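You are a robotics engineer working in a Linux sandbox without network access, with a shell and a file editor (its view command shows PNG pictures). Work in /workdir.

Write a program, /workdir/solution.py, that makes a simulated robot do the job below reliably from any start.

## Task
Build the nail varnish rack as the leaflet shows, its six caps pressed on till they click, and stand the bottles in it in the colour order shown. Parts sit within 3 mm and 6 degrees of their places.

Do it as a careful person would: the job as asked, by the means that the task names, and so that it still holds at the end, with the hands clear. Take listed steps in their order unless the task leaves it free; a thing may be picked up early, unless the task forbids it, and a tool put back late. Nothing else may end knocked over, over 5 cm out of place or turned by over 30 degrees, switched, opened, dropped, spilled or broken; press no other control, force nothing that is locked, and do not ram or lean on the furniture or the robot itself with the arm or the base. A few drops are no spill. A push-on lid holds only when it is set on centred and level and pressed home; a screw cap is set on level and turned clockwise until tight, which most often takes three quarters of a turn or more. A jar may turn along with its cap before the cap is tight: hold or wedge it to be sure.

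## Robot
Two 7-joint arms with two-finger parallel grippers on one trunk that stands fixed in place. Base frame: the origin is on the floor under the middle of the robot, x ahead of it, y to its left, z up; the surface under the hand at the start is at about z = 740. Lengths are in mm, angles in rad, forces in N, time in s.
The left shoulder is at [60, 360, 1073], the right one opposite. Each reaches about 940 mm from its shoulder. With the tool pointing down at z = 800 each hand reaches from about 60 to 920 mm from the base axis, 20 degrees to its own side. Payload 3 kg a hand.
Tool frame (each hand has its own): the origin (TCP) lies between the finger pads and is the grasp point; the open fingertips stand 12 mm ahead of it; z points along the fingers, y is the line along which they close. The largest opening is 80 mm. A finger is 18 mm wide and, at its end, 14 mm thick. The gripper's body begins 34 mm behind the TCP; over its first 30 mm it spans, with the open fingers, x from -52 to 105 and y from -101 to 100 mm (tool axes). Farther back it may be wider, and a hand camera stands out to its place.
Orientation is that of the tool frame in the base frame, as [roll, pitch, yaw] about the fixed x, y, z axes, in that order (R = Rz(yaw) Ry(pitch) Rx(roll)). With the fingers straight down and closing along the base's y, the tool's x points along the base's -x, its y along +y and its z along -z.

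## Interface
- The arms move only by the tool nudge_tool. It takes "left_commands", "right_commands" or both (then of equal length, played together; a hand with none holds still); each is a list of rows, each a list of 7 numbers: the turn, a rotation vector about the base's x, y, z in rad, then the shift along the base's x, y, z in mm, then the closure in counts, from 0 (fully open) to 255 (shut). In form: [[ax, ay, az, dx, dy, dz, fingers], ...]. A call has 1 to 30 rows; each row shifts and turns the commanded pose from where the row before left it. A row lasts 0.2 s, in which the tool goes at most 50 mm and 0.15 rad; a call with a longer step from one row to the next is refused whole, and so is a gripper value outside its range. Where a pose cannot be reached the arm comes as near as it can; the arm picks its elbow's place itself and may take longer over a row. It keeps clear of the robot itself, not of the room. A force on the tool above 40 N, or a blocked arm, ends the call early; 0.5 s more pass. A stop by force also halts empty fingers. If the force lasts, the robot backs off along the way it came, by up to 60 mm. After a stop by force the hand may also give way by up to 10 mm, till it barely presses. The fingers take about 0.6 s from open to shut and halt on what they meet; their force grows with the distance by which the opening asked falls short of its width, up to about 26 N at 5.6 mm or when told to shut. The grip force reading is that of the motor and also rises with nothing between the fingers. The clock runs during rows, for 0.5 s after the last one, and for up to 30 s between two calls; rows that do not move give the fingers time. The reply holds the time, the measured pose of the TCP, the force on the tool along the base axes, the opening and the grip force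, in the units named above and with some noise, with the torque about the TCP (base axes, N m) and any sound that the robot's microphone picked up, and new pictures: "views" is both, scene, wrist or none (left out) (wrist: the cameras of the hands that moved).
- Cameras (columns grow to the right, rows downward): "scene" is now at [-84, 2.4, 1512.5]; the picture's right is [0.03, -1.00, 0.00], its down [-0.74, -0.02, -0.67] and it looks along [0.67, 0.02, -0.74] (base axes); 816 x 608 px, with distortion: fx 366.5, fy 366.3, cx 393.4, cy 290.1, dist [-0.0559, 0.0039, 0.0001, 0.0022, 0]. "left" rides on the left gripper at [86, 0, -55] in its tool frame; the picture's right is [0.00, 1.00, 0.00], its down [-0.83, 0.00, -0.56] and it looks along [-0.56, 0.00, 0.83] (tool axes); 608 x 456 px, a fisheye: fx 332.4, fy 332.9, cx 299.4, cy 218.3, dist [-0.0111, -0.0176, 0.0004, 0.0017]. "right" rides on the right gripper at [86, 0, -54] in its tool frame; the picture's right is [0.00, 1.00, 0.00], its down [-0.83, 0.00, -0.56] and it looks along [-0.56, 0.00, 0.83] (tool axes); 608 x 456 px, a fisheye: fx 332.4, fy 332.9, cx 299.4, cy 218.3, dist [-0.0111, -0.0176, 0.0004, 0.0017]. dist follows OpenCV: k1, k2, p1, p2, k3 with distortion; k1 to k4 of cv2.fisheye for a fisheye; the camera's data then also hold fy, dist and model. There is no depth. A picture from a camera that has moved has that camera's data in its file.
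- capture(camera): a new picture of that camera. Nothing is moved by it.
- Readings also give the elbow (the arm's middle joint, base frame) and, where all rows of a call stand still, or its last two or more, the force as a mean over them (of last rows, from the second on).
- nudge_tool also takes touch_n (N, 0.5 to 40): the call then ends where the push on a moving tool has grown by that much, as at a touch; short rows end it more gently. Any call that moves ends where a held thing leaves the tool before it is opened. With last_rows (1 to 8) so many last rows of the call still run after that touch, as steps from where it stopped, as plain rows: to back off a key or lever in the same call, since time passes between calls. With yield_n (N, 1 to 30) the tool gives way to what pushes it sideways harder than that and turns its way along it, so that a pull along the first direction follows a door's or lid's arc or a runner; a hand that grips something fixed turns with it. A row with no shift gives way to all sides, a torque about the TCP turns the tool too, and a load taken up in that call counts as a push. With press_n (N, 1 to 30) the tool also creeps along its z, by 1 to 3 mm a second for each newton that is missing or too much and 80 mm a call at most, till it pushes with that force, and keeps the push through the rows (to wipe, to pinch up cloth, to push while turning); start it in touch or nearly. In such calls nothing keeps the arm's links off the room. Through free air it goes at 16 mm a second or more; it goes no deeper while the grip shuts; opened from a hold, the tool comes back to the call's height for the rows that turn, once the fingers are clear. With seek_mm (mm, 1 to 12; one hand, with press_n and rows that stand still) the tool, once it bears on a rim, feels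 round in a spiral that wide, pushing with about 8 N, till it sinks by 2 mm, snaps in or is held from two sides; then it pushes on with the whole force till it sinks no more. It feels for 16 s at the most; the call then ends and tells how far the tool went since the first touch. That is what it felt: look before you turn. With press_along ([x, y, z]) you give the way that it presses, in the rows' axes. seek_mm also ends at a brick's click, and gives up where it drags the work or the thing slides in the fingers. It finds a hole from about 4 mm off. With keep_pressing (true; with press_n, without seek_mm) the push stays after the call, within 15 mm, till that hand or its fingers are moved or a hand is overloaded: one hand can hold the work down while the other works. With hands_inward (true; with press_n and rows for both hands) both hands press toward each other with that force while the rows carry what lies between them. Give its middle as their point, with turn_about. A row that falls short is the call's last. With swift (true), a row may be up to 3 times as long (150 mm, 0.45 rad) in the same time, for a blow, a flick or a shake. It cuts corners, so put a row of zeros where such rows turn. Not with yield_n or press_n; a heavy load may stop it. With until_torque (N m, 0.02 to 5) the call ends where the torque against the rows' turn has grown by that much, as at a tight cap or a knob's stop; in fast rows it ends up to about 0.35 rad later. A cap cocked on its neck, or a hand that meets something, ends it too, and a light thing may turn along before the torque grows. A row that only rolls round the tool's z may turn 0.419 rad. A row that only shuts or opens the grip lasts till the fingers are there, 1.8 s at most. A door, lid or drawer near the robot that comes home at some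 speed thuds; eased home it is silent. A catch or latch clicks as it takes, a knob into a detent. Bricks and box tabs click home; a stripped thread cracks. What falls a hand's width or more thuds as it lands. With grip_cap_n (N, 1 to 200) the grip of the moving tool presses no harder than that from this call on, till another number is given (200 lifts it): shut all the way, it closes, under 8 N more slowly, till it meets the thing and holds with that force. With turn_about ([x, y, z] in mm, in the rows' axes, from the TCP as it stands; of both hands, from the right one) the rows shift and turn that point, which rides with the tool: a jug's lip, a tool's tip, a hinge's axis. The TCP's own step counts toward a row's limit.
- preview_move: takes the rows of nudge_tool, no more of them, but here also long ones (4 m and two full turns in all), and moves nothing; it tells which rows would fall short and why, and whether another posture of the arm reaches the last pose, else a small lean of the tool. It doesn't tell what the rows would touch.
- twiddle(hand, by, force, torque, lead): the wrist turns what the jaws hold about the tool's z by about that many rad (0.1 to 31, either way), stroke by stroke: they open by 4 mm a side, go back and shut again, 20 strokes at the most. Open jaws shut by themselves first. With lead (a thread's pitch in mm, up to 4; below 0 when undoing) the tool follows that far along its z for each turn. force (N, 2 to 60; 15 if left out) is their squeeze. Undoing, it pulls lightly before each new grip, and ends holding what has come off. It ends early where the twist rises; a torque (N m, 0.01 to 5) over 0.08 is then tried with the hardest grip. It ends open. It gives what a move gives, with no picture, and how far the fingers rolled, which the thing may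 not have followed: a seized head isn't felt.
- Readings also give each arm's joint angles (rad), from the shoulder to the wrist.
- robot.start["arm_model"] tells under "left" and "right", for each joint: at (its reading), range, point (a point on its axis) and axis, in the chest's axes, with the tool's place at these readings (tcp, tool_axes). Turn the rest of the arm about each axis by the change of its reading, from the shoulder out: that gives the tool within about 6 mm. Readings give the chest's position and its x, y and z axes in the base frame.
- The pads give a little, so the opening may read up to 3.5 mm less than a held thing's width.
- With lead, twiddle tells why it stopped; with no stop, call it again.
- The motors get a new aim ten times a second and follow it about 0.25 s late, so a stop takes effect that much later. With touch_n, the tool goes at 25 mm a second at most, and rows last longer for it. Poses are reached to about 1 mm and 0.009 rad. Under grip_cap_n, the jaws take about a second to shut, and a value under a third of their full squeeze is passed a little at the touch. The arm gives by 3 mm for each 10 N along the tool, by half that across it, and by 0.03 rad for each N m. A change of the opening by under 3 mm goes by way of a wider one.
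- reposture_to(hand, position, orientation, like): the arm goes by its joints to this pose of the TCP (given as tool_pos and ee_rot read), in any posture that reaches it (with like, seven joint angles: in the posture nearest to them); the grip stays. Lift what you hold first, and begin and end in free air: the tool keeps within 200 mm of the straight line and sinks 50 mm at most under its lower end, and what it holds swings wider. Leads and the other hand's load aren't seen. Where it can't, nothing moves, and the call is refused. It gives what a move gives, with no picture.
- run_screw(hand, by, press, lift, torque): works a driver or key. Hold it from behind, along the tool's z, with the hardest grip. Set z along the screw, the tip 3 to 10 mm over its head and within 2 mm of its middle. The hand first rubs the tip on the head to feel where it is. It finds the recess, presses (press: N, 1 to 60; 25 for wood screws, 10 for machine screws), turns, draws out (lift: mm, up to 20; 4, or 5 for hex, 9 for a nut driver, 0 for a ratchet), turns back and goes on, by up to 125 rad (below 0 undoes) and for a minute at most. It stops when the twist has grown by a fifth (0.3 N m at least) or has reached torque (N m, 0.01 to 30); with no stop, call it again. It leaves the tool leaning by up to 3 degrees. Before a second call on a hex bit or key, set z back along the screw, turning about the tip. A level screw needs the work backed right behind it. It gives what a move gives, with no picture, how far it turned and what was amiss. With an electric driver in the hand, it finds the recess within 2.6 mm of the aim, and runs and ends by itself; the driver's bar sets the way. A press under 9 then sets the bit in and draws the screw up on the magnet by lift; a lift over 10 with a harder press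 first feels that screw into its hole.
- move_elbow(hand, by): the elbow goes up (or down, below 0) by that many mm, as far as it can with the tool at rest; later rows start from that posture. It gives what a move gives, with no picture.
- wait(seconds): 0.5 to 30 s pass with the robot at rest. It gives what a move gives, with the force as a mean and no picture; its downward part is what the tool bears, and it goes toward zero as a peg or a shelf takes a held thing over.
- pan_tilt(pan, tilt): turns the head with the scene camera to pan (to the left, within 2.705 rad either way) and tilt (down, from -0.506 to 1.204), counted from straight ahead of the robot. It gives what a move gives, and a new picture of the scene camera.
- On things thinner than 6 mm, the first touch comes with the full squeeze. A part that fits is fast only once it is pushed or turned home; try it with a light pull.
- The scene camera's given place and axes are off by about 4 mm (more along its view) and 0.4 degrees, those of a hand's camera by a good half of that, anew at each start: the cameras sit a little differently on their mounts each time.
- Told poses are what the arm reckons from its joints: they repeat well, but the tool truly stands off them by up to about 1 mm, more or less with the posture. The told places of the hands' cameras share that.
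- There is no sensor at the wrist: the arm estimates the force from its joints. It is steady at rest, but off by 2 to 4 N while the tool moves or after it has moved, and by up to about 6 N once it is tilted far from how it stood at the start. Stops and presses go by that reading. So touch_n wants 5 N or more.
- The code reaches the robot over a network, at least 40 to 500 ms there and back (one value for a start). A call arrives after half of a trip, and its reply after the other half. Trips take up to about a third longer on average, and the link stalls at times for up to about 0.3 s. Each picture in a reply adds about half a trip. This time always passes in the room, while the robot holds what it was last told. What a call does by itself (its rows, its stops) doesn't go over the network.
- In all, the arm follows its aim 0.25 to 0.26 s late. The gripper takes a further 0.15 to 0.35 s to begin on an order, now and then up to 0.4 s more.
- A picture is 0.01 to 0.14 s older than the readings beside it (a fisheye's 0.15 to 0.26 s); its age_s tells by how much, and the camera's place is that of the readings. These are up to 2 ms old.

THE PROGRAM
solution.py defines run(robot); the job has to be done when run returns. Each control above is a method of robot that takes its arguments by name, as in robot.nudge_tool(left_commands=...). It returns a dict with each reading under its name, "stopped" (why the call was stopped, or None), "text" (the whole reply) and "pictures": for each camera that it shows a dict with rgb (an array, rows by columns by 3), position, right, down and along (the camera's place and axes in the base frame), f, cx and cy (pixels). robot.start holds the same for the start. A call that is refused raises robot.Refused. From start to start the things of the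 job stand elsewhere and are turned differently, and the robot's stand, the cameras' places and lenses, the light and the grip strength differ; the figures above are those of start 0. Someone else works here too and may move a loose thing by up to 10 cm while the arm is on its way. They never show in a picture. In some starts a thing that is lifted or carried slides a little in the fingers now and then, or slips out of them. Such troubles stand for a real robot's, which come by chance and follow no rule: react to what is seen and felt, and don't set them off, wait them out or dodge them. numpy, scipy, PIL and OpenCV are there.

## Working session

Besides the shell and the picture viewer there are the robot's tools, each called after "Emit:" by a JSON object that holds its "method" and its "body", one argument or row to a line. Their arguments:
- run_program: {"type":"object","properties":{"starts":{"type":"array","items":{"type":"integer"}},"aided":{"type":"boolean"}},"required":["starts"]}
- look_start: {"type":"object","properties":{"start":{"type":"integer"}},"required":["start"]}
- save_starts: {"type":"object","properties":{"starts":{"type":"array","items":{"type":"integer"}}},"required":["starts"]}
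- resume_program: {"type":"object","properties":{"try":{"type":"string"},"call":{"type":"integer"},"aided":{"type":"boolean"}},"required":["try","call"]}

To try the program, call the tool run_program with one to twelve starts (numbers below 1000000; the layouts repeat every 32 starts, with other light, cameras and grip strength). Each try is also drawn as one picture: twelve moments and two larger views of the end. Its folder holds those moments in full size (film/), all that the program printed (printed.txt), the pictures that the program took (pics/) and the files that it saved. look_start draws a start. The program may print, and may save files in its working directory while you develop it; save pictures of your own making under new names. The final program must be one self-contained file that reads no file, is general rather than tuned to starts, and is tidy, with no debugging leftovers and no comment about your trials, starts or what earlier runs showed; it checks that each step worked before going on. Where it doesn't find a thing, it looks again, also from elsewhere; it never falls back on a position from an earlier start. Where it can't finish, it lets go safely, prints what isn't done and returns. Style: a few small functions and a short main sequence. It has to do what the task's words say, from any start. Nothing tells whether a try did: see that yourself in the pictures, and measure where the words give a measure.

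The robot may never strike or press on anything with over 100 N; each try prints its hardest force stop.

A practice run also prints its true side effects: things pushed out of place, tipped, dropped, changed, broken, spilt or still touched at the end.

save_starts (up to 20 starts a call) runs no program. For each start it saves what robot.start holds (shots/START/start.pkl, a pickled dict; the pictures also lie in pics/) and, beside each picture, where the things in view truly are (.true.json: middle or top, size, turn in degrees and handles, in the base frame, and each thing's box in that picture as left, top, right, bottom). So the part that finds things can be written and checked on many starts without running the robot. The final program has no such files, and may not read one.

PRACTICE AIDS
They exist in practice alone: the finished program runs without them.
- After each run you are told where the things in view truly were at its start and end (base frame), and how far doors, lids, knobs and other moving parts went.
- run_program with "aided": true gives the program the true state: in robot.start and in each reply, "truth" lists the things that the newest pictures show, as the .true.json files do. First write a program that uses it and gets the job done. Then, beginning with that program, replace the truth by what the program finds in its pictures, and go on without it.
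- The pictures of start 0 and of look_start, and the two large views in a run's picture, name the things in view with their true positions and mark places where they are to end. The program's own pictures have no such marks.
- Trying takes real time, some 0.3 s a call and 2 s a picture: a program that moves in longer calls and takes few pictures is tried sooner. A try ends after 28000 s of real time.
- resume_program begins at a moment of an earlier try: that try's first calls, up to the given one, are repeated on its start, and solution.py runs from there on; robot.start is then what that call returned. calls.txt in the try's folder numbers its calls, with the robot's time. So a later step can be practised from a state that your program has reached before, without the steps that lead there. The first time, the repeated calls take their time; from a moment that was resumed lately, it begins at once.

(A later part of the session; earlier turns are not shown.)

Emit:
{"method": "run_program", "body": {
  "starts": [64,72,73,84,85,87,88,93],
  "aided": true
}}

```text
start 64: the program ran to its end; ended at 1578 s after 604 calls; force stops 0; side effects: none; picture: runs/011_start64/film.png
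truly, at the start (base frame, mm): rack base middle [688.0, 75.0, 757.0], turned -90.0 degrees; stepped rack side middle [688.0, -78.0, 798.0], turned -90.0 degrees; stepped rack side middle [688.0, -124.0, 798.0], turned -90.0 degrees; rack shelf middle [516.0, 330.0, 752.0], turned 58.0 degrees; red varnish bottle middle [814.0, -123.0, 784.0], turned -36.0 degrees; orange varnish bottle middle [804.0, -66.0, 784.0], turned -87.0 degrees; yellow varnish bottle middle [741.0, -300.0, 784.0], turned 66.0 degrees; rack shelf middle [540.0, 101.0, 752.0], turned -86.0 degrees; green varnish bottle middle [432.0, -101.0, 778.0], turned 106.0 degrees; teal varnish bottle middle [452.0, -67.0, 755.0], turned -112.0 degrees; blue varnish bottle middle [442.0, -198.0, 778.0], turned -69.0 degrees; rack shelf middle [720.0, 335.0, 752.0], turned -90.0 degrees; purple varnish bottle middle [694.0, -222.0, 784.0], turned -42.0 degrees; pink varnish bottle middle [525.0, -311.0, 784.0], turned -40.0 degrees; white varnish bottle middle [543.0, -156.0, 784.0], turned 87.0 degrees; gold end cap middle [715.0, 574.0, 747.0], turned 163.0 degrees
truly, at the end (base frame, mm): rack base middle [688.0, 75.0, 757.0], turned -90.0 degrees; stepped rack side middle [689.0, 163.0, 808.0], turned -90.0 degrees; stepped rack side middle [689.0, -13.0, 808.0], turned -90.0 degrees; rack shelf middle [689.0, 75.0, 816.0], turned -90.0 degrees; red varnish bottle middle [814.0, -123.0, 784.0], turned -36.0 degrees; orange varnish bottle middle [804.0, -66.0, 784.0], turned -87.0 degrees; yellow varnish bottle middle [741.0, -300.0, 784.0], turned 66.0 degrees; rack shelf middle [642.0, 75.0, 788.0], turned -90.0 degrees; green varnish bottle middle [432.0, -101.0, 778.0], turned 106.0 degrees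; teal varnish bottle middle [452.0, -67.0, 755.0], turned -112.0 degrees; blue varnish bottle middle [442.0, -198.0, 778.0], turned -69.0 degrees; rack shelf middle [735.0, 76.0, 844.0], turned 90.0 degrees; purple varnish bottle middle [694.0, -222.0, 784.0], turned -42.0 degrees; pink varnish bottle middle [525.0, -311.0, 784.0], turned -40.0 degrees; white varnish bottle middle [543.0, -156.0, 784.0], turned 87.0 degrees; gold end cap middle [689.0, 163.0, 830.0], turned 148.0 degrees
call 94 Trouble: the shelf isn't where it was.
call 228 Trouble: the gold cap isn't where it was.
call 276 Trouble: the fingers met something on the way to the gold cap.
call 304 Trouble: the fingers met something on the way to the gold cap.
call 331 Trouble: the fingers met something on the way to the gold cap.
call 359 Trouble: the fingers met something on the way to the gold cap.
call 401 Trouble: the fingers met something on the way to the gold cap.
call 431 Trouble: the fingers met something on the way to the gold cap.
call 475 Trouble: the fingers met something on the way to the gold cap.
call 505 Trouble: the fingers met something on the way to the gold cap.
call 537 Trouble: the fingers met something on the way to the gold cap.
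call 564 Trouble: the fingers met something on the way to the gold cap.
call 585 Trouble: there is no way to fit the gold cap.
call 603 Trouble: there is no way to fit the gold cap.
call 604 Not fitted: gold cap, red bottle, orange bottle, yellow bottle, green bottle, teal bottle, blue bottle, purple bottle, pink bottle, white bottle
real 1743 cpu 356

start 72: the program ran to its end; ended at 1131 s after 541 calls; force stops 0; side effects: none; picture: runs/011_start72/film.png
truly, at the start (base frame, mm): rack base middle [472.0, -102.0, 756.0], turned -98.0 degrees; stepped rack side middle [688.0, -228.0, 798.0], turned -90.0 degrees; stepped rack side middle [688.0, -274.0, 798.0], turned -90.0 degrees; rack shelf middle [717.0, 377.0, 746.0], turned -172.0 degrees; red varnish bottle middle [735.0, -346.0, 784.0], turned -156.0 degrees; orange varnish bottle middle [778.0, -419.0, 784.0], turned -81.0 degrees; yellow varnish bottle middle [457.0, -300.0, 755.0], turned -92.0 degrees; rack shelf middle [699.0, -34.0, 752.0], turned -117.0 degrees; green varnish bottle middle [821.0, -485.0, 778.0], turned 33.0 degrees; teal varnish bottle middle [915.0, -249.0, 778.0], turned 133.0 degrees; blue varnish bottle middle [666.0, -539.0, 778.0], turned -93.0 degrees; rack shelf middle [731.0, 193.0, 752.0], turned -96.0 degrees; purple varnish bottle middle [888.0, -315.0, 755.0], turned 81.0 degrees; pink varnish bottle middle [844.0, -223.0, 778.0], turned 177.0 degrees; white varnish bottle middle [749.0, -538.0, 778.0], turned -95.0 degrees; gold end cap middle [609.0, 95.0, 753.0], turned -126.0 degrees
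truly, at the end (base frame, mm): rack base middle [400.0, -89.0, 751.0], turned -98.0 degrees; stepped rack side middle [387.0, -176.0, 802.0], turned -98.0 degrees; stepped rack side middle [413.0, -2.0, 802.0], turned -99.0 degrees; rack shelf middle [400.0, -90.0, 810.0], turned 81.0 degrees; red varnish bottle middle [362.0, -36.0, 818.0], turned -103.0 degrees; orange varnish bottle middle [355.0, -82.0, 818.0], turned -44.0 degrees; yellow varnish bottle middle [348.0, -129.0, 818.0], turned -63.0 degrees; rack shelf middle [355.0, -82.0, 782.0], turned -98.0 degrees; green varnish bottle middle [408.0, -42.0, 846.0], turned 85.0 degrees; teal varnish bottle middle [401.0, -89.0, 846.0], turned -99.0 degrees; blue varnish bottle middle [393.0, -137.0, 846.0], turned -41.0 degrees; rack shelf middle [446.0, -96.0, 838.0], turned -99.0 degrees; purple varnish bottle middle [452.0, -48.0, 874.0], turned -9.0 degrees; pink varnish bottle middle [447.0, -96.0, 874.0], turned -134.0 degrees; white varnish bottle middle [439.0, -145.0, 874.0], turned 46.0 degrees; gold end cap middle [413.0, -2.0, 824.0], turned -109.0 degrees
call 412 Trouble: the purple bottle slipped out of the fingers.
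call 461 Trouble: the pink bottle slipped out of the fingers.
call 541 The rack is built and filled.
real 1346 cpu 176

start 73: the program ran to its end; ended at 963 s after 474 calls; force stops 0; side effects: none; picture: runs/011_start73/film.png
truly, at the start (base frame, mm): rack base middle [688.0, 125.0, 757.0], turned -90.0 degrees; stepped rack side middle [688.0, -28.0, 798.0], turned -90.0 degrees; stepped rack side middle [688.0, -74.0, 798.0], turned -90.0 degrees; rack shelf middle [415.0, 398.0, 746.0], turned -87.0 degrees; red varnish bottle middle [413.0, 108.0, 778.0], turned 19.0 degrees; orange varnish bottle middle [797.0, -117.0, 784.0], turned 160.0 degrees; yellow varnish bottle middle [472.0, 66.0, 778.0], turned -52.0 degrees; rack shelf middle [634.0, 479.0, 752.0], turned -84.0 degrees; green varnish bottle middle [418.0, -89.0, 778.0], turned -121.0 degrees; teal varnish bottle middle [571.0, -327.0, 778.0], turned 51.0 degrees; blue varnish bottle middle [828.0, -312.0, 778.0], turned -87.0 degrees; rack shelf middle [720.0, 385.0, 752.0], turned -90.0 degrees; purple varnish bottle middle [899.0, -216.0, 778.0], turned 136.0 degrees; pink varnish bottle middle [535.0, 59.0, 784.0], turned -18.0 degrees; white varnish bottle middle [833.0, 53.0, 778.0], turned 162.0 degrees; gold end cap middle [775.0, 592.0, 747.0], turned -173.0 degrees
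truly, at the end (base frame, mm): rack base middle [688.0, 125.0, 757.0], turned -90.0 degrees; stepped rack side middle [689.0, 213.0, 808.0], turned -90.0 degrees; stepped rack side middle [689.0, 37.0, 808.0], turned -90.0 degrees; rack shelf middle [734.0, 125.0, 844.0], turned 90.0 degrees; red varnish bottle middle [642.0, 174.0, 824.0], turned 34.0 degrees; orange varnish bottle middle [643.0, 125.0, 824.0], turned -95.0 degrees; yellow varnish bottle middle [643.0, 78.0, 824.0], turned -68.0 degrees; rack shelf middle [643.0, 126.0, 788.0], turned 90.0 degrees; green varnish bottle middle [689.0, 173.0, 852.0], turned -46.0 degrees; teal varnish bottle middle [689.0, 125.0, 852.0], turned 111.0 degrees; blue varnish bottle middle [689.0, 77.0, 852.0], turned -41.0 degrees; rack shelf middle [689.0, 124.0, 816.0], turned -90.0 degrees; purple varnish bottle middle [733.0, 171.0, 880.0], turned 151.0 degrees; pink varnish bottle middle [735.0, 126.0, 880.0], turned -33.0 degrees; white varnish bottle middle [734.0, 77.0, 880.0], turned -49.0 degrees; gold end cap middle [643.0, 37.0, 802.0], turned 171.0 degrees
call 264 Trouble: the fingers met something on the way to the gold cap.
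call 474 The rack is built and filled.
real 1245 cpu 184

start 84: the program ran to its end; ended at 1180 s after 590 calls; force stops 0; side effects: none; picture: runs/011_start84/film.png
truly, at the start (base frame, mm): rack base middle [688.0, -75.0, 757.0], turned -90.0 degrees; stepped rack side middle [688.0, -228.0, 798.0], turned -90.0 degrees; stepped rack side middle [688.0, -274.0, 798.0], turned -90.0 degrees; rack shelf middle [475.0, 32.0, 751.0], turned -45.0 degrees; red varnish bottle middle [472.0, -266.0, 778.0], turned -168.0 degrees; orange varnish bottle middle [922.0, -344.0, 778.0], turned -107.0 degrees; yellow varnish bottle middle [569.0, -273.0, 784.0], turned 156.0 degrees; rack shelf middle [638.0, 185.0, 752.0], turned -90.0 degrees; green varnish bottle middle [872.0, -374.0, 755.0], turned -88.0 degrees; teal varnish bottle middle [704.0, -450.0, 784.0], turned -168.0 degrees; blue varnish bottle middle [791.0, -314.0, 784.0], turned 18.0 degrees; rack shelf middle [720.0, 185.0, 752.0], turned -90.0 degrees; purple varnish bottle middle [491.0, -165.0, 778.0], turned -131.0 degrees; pink varnish bottle middle [771.0, -392.0, 784.0], turned -47.0 degrees; white varnish bottle middle [945.0, -164.0, 778.0], turned -78.0 degrees; gold end cap middle [755.0, 321.0, 747.0], turned -14.0 degrees
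truly, at the end (base frame, mm): rack base middle [688.0, -75.0, 757.0], turned -90.0 degrees; stepped rack side middle [689.0, 13.0, 808.0], turned -90.0 degrees; stepped rack side middle [689.0, -163.0, 808.0], turned -90.0 degrees; rack shelf middle [642.0, -75.0, 788.0], turned -90.0 degrees; red varnish bottle middle [642.0, -27.0, 824.0], turned -153.0 degrees; orange varnish bottle middle [642.0, -75.0, 824.0], turned -77.0 degrees; yellow varnish bottle middle [643.0, -123.0, 824.0], turned -174.0 degrees; rack shelf middle [688.0, -75.0, 816.0], turned -90.0 degrees; green varnish bottle middle [688.0, -27.0, 852.0], turned 159.0 degrees; teal varnish bottle middle [689.0, -75.0, 852.0], turned -107.0 degrees; blue varnish bottle middle [688.0, -122.0, 852.0], turned 63.0 degrees; rack shelf middle [734.0, -75.0, 844.0], turned -90.0 degrees; purple varnish bottle middle [734.0, -28.0, 880.0], turned -131.0 degrees; pink varnish bottle middle [734.0, -75.0, 880.0], turned -2.0 degrees; white varnish bottle middle [734.0, -123.0, 880.0], turned 73.0 degrees; gold end cap middle [735.0, -163.0, 858.0], turned 16.0 degrees
call 74 Trouble: the side isn't where it was.
call 96 Trouble: there is no way to fit the side.
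call 115 Trouble: there is no way to fit the side.
call 134 Trouble: there is no way to fit the side.
call 173 Trouble: the side isn't where it was.
call 249 Trouble: the fingers missed the shelf.
call 590 The rack is built and filled.
real 1451 cpu 228

start 85: the program ran to its end; ended at 763 s after 327 calls; force stops 0; side effects: none; picture: runs/011_start85/film.png
truly, at the start (base frame, mm): rack base middle [730.0, 57.0, 757.0], turned 95.0 degrees; stepped rack side middle [738.0, -78.0, 798.0], turned -90.0 degrees; stepped rack side middle [738.0, -124.0, 798.0], turned -90.0 degrees; rack shelf middle [549.0, 330.0, 752.0], turned -160.0 degrees; red varnish bottle middle [707.0, -339.0, 778.0], turned 168.0 degrees; orange varnish bottle middle [497.0, -200.0, 778.0], turned -125.0 degrees; yellow varnish bottle middle [853.0, 9.0, 784.0], turned -100.0 degrees; rack shelf middle [688.0, 335.0, 752.0], turned -90.0 degrees; green varnish bottle middle [569.0, 12.0, 784.0], turned 11.0 degrees; teal varnish bottle middle [601.0, -39.0, 784.0], turned -168.0 degrees; blue varnish bottle middle [858.0, -294.0, 784.0], turned -66.0 degrees; rack shelf middle [770.0, 335.0, 752.0], turned -90.0 degrees; purple varnish bottle middle [840.0, -392.0, 778.0], turned -104.0 degrees; pink varnish bottle middle [443.0, 11.0, 778.0], turned -24.0 degrees; white varnish bottle middle [938.0, -166.0, 755.0], turned 92.0 degrees; gold end cap middle [739.0, 479.0, 747.0], turned -100.0 degrees
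truly, at the end (base frame, mm): rack base middle [730.0, 57.0, 757.0], turned 95.0 degrees; stepped rack side middle [722.0, 145.0, 808.0], turned -85.0 degrees; stepped rack side middle [738.0, -124.0, 798.0], turned -90.0 degrees; rack shelf middle [549.0, 330.0, 752.0], turned -160.0 degrees; red varnish bottle middle [707.0, -339.0, 778.0], turned 168.0 degrees; orange varnish bottle middle [497.0, -200.0, 778.0], turned -125.0 degrees; yellow varnish bottle middle [645.0, -211.0, 784.0], turned -100.0 degrees; rack shelf middle [688.0, 335.0, 752.0], turned -90.0 degrees; green varnish bottle middle [569.0, 12.0, 784.0], turned 11.0 degrees; teal varnish bottle middle [601.0, -39.0, 784.0], turned -168.0 degrees; blue varnish bottle middle [858.0, -294.0, 784.0], turned -66.0 degrees; rack shelf middle [770.0, 335.0, 752.0], turned -90.0 degrees; purple varnish bottle middle [840.0, -392.0, 778.0], turned -104.0 degrees; pink varnish bottle middle [443.0, 11.0, 778.0], turned -24.0 degrees; white varnish bottle middle [938.0, -166.0, 755.0], turned 92.0 degrees; gold end cap middle [739.0, 479.0, 747.0], turned -100.0 degrees
call 20 Trouble: there is no way to fit the side.
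call 76 Trouble: there is no way to fit the side.
call 118 Trouble: there is no way to fit the side.
call 138 Trouble: there is no way to fit the side.
call 157 Trouble: there is no way to fit the side.
call 176 Trouble: there is no way to fit the side.
call 194 Trouble: there is no way to fit the side.
call 213 Trouble: there is no way to fit the side.
call 232 Trouble: there is no way to fit the side.
call 250 Trouble: there is no way to fit the side.
call 269 Trouble: there is no way to fit the side.
call 288 Trouble: there is no way to fit the side.
call 306 Trouble: there is no way to fit the side.
call 324 Trouble: there is no way to fit the side.
call 327 Not fitted: side, shelf, shelf, shelf, gold cap, gold cap, gold cap, gold cap, gold cap, gold cap, red bottle, orange bottle, yellow bottle, green bottle, teal bottle, blue bottle, purple bottle, pink bottle, white bottle
real 1044 cpu 250

start 87: the program ran to its end; ended at 1144 s after 463 calls; force stops 0; side effects: none; picture: runs/011_start87/film.png
truly, at the start (base frame, mm): rack base middle [688.0, -75.0, 757.0], turned -90.0 degrees; stepped rack side middle [688.0, -228.0, 798.0], turned -90.0 degrees; stepped rack side middle [688.0, -274.0, 798.0], turned -90.0 degrees; rack shelf middle [464.0, 176.0, 750.0], turned 9.0 degrees; red varnish bottle middle [888.0, -177.0, 755.0], turned -88.0 degrees; orange varnish bottle middle [635.0, -463.0, 784.0], turned -132.0 degrees; yellow varnish bottle middle [665.0, -532.0, 778.0], turned 126.0 degrees; rack shelf middle [619.0, 186.0, 752.0], turned 95.0 degrees; green varnish bottle middle [445.0, -114.0, 755.0], turned -97.0 degrees; teal varnish bottle middle [798.0, -352.0, 784.0], turned 52.0 degrees; blue varnish bottle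 middle [466.0, -285.0, 778.0], turned 155.0 degrees; rack shelf middle [720.0, 185.0, 752.0], turned -90.0 degrees; purple varnish bottle middle [403.0, -80.0, 778.0], turned -102.0 degrees; pink varnish bottle middle [893.0, -241.0, 755.0], turned -91.0 degrees; white varnish bottle middle [547.0, -248.0, 784.0], turned -105.0 degrees; gold end cap middle [780.0, 258.0, 753.0], turned 49.0 degrees
truly, at the end (base frame, mm): rack base middle [688.0, -75.0, 757.0], turned -90.0 degrees; stepped rack side middle [689.0, -163.0, 808.0], turned -90.0 degrees; stepped rack side middle [689.0, 13.0, 808.0], turned -90.0 degrees; rack shelf middle [643.0, -76.0, 788.0], turned -90.0 degrees; red varnish bottle middle [888.0, -177.0, 755.0], turned -88.0 degrees; orange varnish bottle middle [635.0, -463.0, 784.0], turned -132.0 degrees; yellow varnish bottle middle [665.0, -532.0, 778.0], turned 126.0 degrees; rack shelf middle [689.0, -75.0, 816.0], turned 90.0 degrees; green varnish bottle middle [445.0, -114.0, 755.0], turned -97.0 degrees; teal varnish bottle middle [798.0, -352.0, 784.0], turned 52.0 degrees; blue varnish bottle middle [466.0, -285.0, 778.0], turned 155.0 degrees; rack shelf middle [736.0, -75.0, 844.0], turned -90.0 degrees; purple varnish bottle middle [403.0, -80.0, 778.0], turned -102.0 degrees; pink varnish bottle middle [893.0, -241.0, 755.0], turned -91.0 degrees; white varnish bottle middle [547.0, -248.0, 784.0], turned -105.0 degrees; gold end cap middle [735.0, 13.0, 858.0], turned 34.0 degrees
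call 214 Trouble: there is no way to fit the gold cap.
call 238 Trouble: there is no way to fit the gold cap.
call 257 Trouble: there is no way to fit the gold cap.
call 275 Trouble: there is no way to fit the gold cap.
call 293 Trouble: there is no way to fit the gold cap.
call 312 Trouble: there is no way to fit the gold cap.
call 331 Trouble: there is no way to fit the gold cap.
call 349 Trouble: there is no way to fit the gold cap.
call 368 Trouble: there is no way to fit the gold cap.
call 387 Trouble: there is no way to fit the gold cap.
call 406 Trouble: there is no way to fit the gold cap.
call 424 Trouble: there is no way to fit the gold cap.
call 442 Trouble: there is no way to fit the gold cap.
call 462 Trouble: there is no way to fit the gold cap.
call 463 Not fitted: gold cap, red bottle, orange bottle, yellow bottle, green bottle, teal bottle, blue bottle, purple bottle, pink bottle, white bottle
real 1505 cpu 389

start 88: the program ran to its end; ended at 663 s after 305 calls; force stops 0; side effects: pressed on wallx- with the arm or base; picture: runs/011_start88/film.png
truly, at the start (base frame, mm): rack base middle [828.0, 36.0, 757.0], turned -3.0 degrees; stepped rack side middle [688.0, -78.0, 798.0], turned -90.0 degrees; stepped rack side middle [688.0, -124.0, 798.0], turned -90.0 degrees; rack shelf middle [521.0, 219.0, 752.0], turned 99.0 degrees; red varnish bottle middle [705.0, -188.0, 784.0], turned 89.0 degrees; orange varnish bottle middle [666.0, -250.0, 784.0], turned 155.0 degrees; yellow varnish bottle middle [811.0, -271.0, 784.0], turned 50.0 degrees; rack shelf middle [638.0, 335.0, 752.0], turned -90.0 degrees; green varnish bottle middle [529.0, -219.0, 784.0], turned 170.0 degrees; teal varnish bottle middle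 [482.0, 38.0, 778.0], turned 100.0 degrees; blue varnish bottle middle [512.0, -336.0, 778.0], turned 13.0 degrees; rack shelf middle [714.0, 362.0, 752.0], turned -95.0 degrees; purple varnish bottle middle [568.0, 38.0, 784.0], turned -6.0 degrees; pink varnish bottle middle [623.0, -394.0, 778.0], turned -30.0 degrees; white varnish bottle middle [879.0, -122.0, 778.0], turned -117.0 degrees; gold end cap middle [590.0, 232.0, 753.0], turned 81.0 degrees
truly, at the end (base frame, mm): rack base middle [700.0, 42.0, 757.0], turned -3.0 degrees; stepped rack side middle [788.0, 38.0, 808.0], turned -3.0 degrees; stepped rack side middle [612.0, 47.0, 808.0], turned -3.0 degrees; rack shelf middle [700.0, 42.0, 816.0], turned 177.0 degrees; red varnish bottle middle [705.0, -188.0, 784.0], turned 89.0 degrees; orange varnish bottle middle [666.0, -250.0, 784.0], turned 155.0 degrees; yellow varnish bottle middle [811.0, -271.0, 784.0], turned 50.0 degrees; rack shelf middle [703.0, 88.0, 844.0], turned -3.0 degrees; green varnish bottle middle [529.0, -219.0, 784.0], turned 170.0 degrees; teal varnish bottle middle [482.0, 38.0, 778.0], turned 100.0 degrees; blue varnish bottle middle [512.0, -336.0, 778.0], turned 13.0 degrees; rack shelf middle [698.0, -4.0, 788.0], turned 177.0 degrees; purple varnish bottle middle [378.0, 110.0, 778.0], turned -21.0 degrees; pink varnish bottle middle [623.0, -394.0, 778.0], turned -30.0 degrees; white varnish bottle middle [879.0, -122.0, 778.0], turned -117.0 degrees; gold end cap middle [590.0, 232.0, 753.0], turned 81.0 degrees
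rearm on something outside); the commanded pose is now the measured one.
call 293 Trouble: the right arm was stopped: stopped in row 3 (right hand): the arm was blocked (forearm on something outside); the commanded pose is now the measured one.
call 294 Trouble: the right arm was stopped: stopped in row 3 (right hand): the arm was blocked (forearm on something outside); the commanded pose is now the measured one.
call 295 Trouble: the right arm was stopped: stopped in row 3 (right hand): the arm was blocked (forearm on something outside); the commanded pose is now the measured one.
call 296 Trouble: the right arm was stopped: stopped in row 3 (right hand): the arm was blocked (forearm on something outside); the commanded pose is now the measured one.
call 297 Trouble: the right arm was stopped: stopped in row 3 (right hand): the arm was blocked (forearm on something outside); the commanded pose is now the measured one.
call 298 Trouble: the right arm was stopped: stopped in row 3 (right hand): the arm was blocked (forearm on something outside); the commanded pose is now the measured one.
call 299 Trouble: the right arm was stopped: stopped in row 3 (right hand): the arm was blocked (forearm on something outside); the commanded pose is now the measured one.
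call 300 Trouble: the right arm was stopped: stopped in row 3 (right hand): the arm was blocked (forearm on something outside); the commanded pose is now the measured one.
call 301 Trouble: the right arm was stopped: stopped in row 3 (right hand): the arm was blocked (forearm on something outside); the commanded pose is now the measured one.
call 302 Trouble: the right arm was stopped: stopped in row 3 (right hand): the arm was blocked (forearm on something outside); the commanded pose is now the measured one.
call 303 Trouble: the right arm was stopped: stopped in row 3 (right hand): the arm was blocked (forearm on something outside); the commanded pose is now the measured one.
call 304 Trouble: the right arm was stopped: stopped in row 3 (right hand): the arm was blocked (forearm on something outside); the commanded pose is now the measured one.
call 305 Trouble: the right arm was stopped: stopped in row 3 (right hand): the arm was blocked (forearm on something outside); the commanded pose is now the measured one.
call 305 Not fitted: gold cap, gold cap, gold cap, red bottle, orange bottle, yellow bottle, green bottle, teal bottle, blue bottle, purple bottle, pink bottle, white bottle
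real 921 cpu 142

start 93: the program ran to its end; ended at 27 s after 19 calls; force stops 14, the hardest at 53 N; side effects: none; picture: runs/011_start93/film.png
truly, at the start (base frame, mm): rack base middle [464.0, -10.0, 756.0], turned 9.0 degrees; stepped rack side middle [690.0, -85.0, 798.0], turned -89.0 degrees; stepped rack side middle [691.0, -131.0, 798.0], turned -89.0 degrees; rack shelf middle [554.0, 438.0, 752.0], turned 99.0 degrees; red varnish bottle middle [578.0, -369.0, 778.0], turned -159.0 degrees; orange varnish bottle middle [885.0, -8.0, 755.0], turned -85.0 degrees; yellow varnish bottle middle [642.0, 45.0, 784.0], turned 125.0 degrees; rack shelf middle [630.0, 326.0, 752.0], turned -89.0 degrees; green varnish bottle middle [672.0, -269.0, 784.0], turned 101.0 degrees; teal varnish bottle middle [461.0, -245.0, 755.0], turned 93.0 degrees; blue varnish bottle middle [668.0, -393.0, 778.0], turned -20.0 degrees; rack shelf middle [712.0, 328.0, 752.0], turned -89.0 degrees; purple varnish bottle middle [814.0, -286.0, 784.0], turned -162.0 degrees; pink varnish bottle middle [651.0, -14.0, 784.0], turned 157.0 degrees; white varnish bottle middle [641.0, -190.0, 784.0], turned 42.0 degrees; gold end cap middle [790.0, 167.0, 753.0], turned 112.0 degrees
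truly, at the end (base frame, mm): rack base middle [464.0, -10.0, 756.0], turned 9.0 degrees; stepped rack side middle [690.0, -85.0, 798.0], turned -89.0 degrees; stepped rack side middle [691.0, -131.0, 798.0], turned -89.0 degrees; rack shelf middle [554.0, 438.0, 752.0], turned 99.0 degrees; red varnish bottle middle [578.0, -369.0, 778.0], turned -159.0 degrees; orange varnish bottle middle [885.0, -8.0, 755.0], turned -85.0 degrees; yellow varnish bottle middle [642.0, 45.0, 784.0], turned 125.0 degrees; rack shelf middle [630.0, 326.0, 752.0], turned -89.0 degrees; green varnish bottle middle [672.0, -269.0, 784.0], turned 101.0 degrees; teal varnish bottle middle [461.0, -245.0, 755.0], turned 93.0 degrees; blue varnish bottle middle [668.0, -393.0, 778.0], turned -20.0 degrees; rack shelf middle [712.0, 328.0, 752.0], turned -89.0 degrees; purple varnish bottle middle [814.0, -286.0, 784.0], turned -162.0 degrees; pink varnish bottle middle [651.0, -14.0, 784.0], turned 157.0 degrees; white varnish bottle middle [641.0, -190.0, 784.0], turned 42.0 degrees; gold end cap middle [790.0, 167.0, 753.0], turned 112.0 degrees
: the right arm was stopped: stopped in row 3 (right hand): the force on the tool passed its limit at 51 N (the readings are from after the stop); the commanded pose is now the measured one.
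call 9 Trouble: the right arm was stopped: stopped in row 3 (right hand): the force on the tool passed its limit at 41 N (the readings are from after the stop); the commanded pose is now the measured one.
call 10 Trouble: the right arm was stopped: stopped in row 3 (right hand): the force on the tool passed its limit at 53 N (the readings are from after the stop); the commanded pose is now the measured one.
call 11 Trouble: the right arm was stopped: stopped in row 3 (right hand): the force on the tool passed its limit at 40 N (the readings are from after the stop); the commanded pose is now the measured one.
call 12 Trouble: the right arm was stopped: stopped in row 3 (right hand): the force on the tool passed its limit at 45 N (the readings are from after the stop); the commanded pose is now the measured one.
call 13 Trouble: the right arm was stopped: stopped in row 3 (right hand): the force on the tool passed its limit at 40 N (the readings are from after the stop); the commanded pose is now the measured one.
call 14 Trouble: the right arm was stopped: stopped in row 3 (right hand): the force on the tool passed its limit at 40 N (the readings are from after the stop); the commanded pose is now the measured one.
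call 15 Trouble: the right arm was stopped: stopped in row 3 (right hand): the force on the tool passed its limit at 40 N (the readings are from after the stop); the commanded pose is now the measured one.
call 16 Trouble: the right arm was stopped: stopped in row 3 (right hand): the force on the tool passed its limit at 40 N (the readings are from after the stop); the commanded pose is now the measured one.
call 17 Trouble: the right arm was stopped: stopped in row 3 (right hand): the force on the tool passed its limit at 40 N (the readings are from after the stop); the commanded pose is now the measured one.
call 18 Trouble: the right arm was stopped: stopped in row 3 (right hand): the force on the tool passed its limit at 41 N (the readings are from after the stop); the commanded pose is now the measured one.
call 19 Not fitted: side, side, shelf, shelf, shelf, gold cap, gold cap, gold cap, gold cap, gold cap, gold cap, red bottle, orange bottle, yellow bottle, green bottle, teal bottle, blue bottle, purple bottle, pink bottle, white bottle
real 23 cpu 4
```

```bash
cd /workdir && wc -l src/*.py && ls runs | tail -20
```

```text
  220 src/s1_shapes.py
  222 src/s2_vision.py
  191 src/s3_find.py
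  233 src/s4_plan.py
  117 src/s5_table.py
  364 src/s6_act.py
 1347 total
008_start45
008_start50
008_start55
008_start57
009_start64
009_start73
009_start75
009_start84
010_start70
010_start74
010_start84
010_start87
011_start64
011_start72
011_start73
011_start84
011_start85
011_start87
011_start88
011_start93
```

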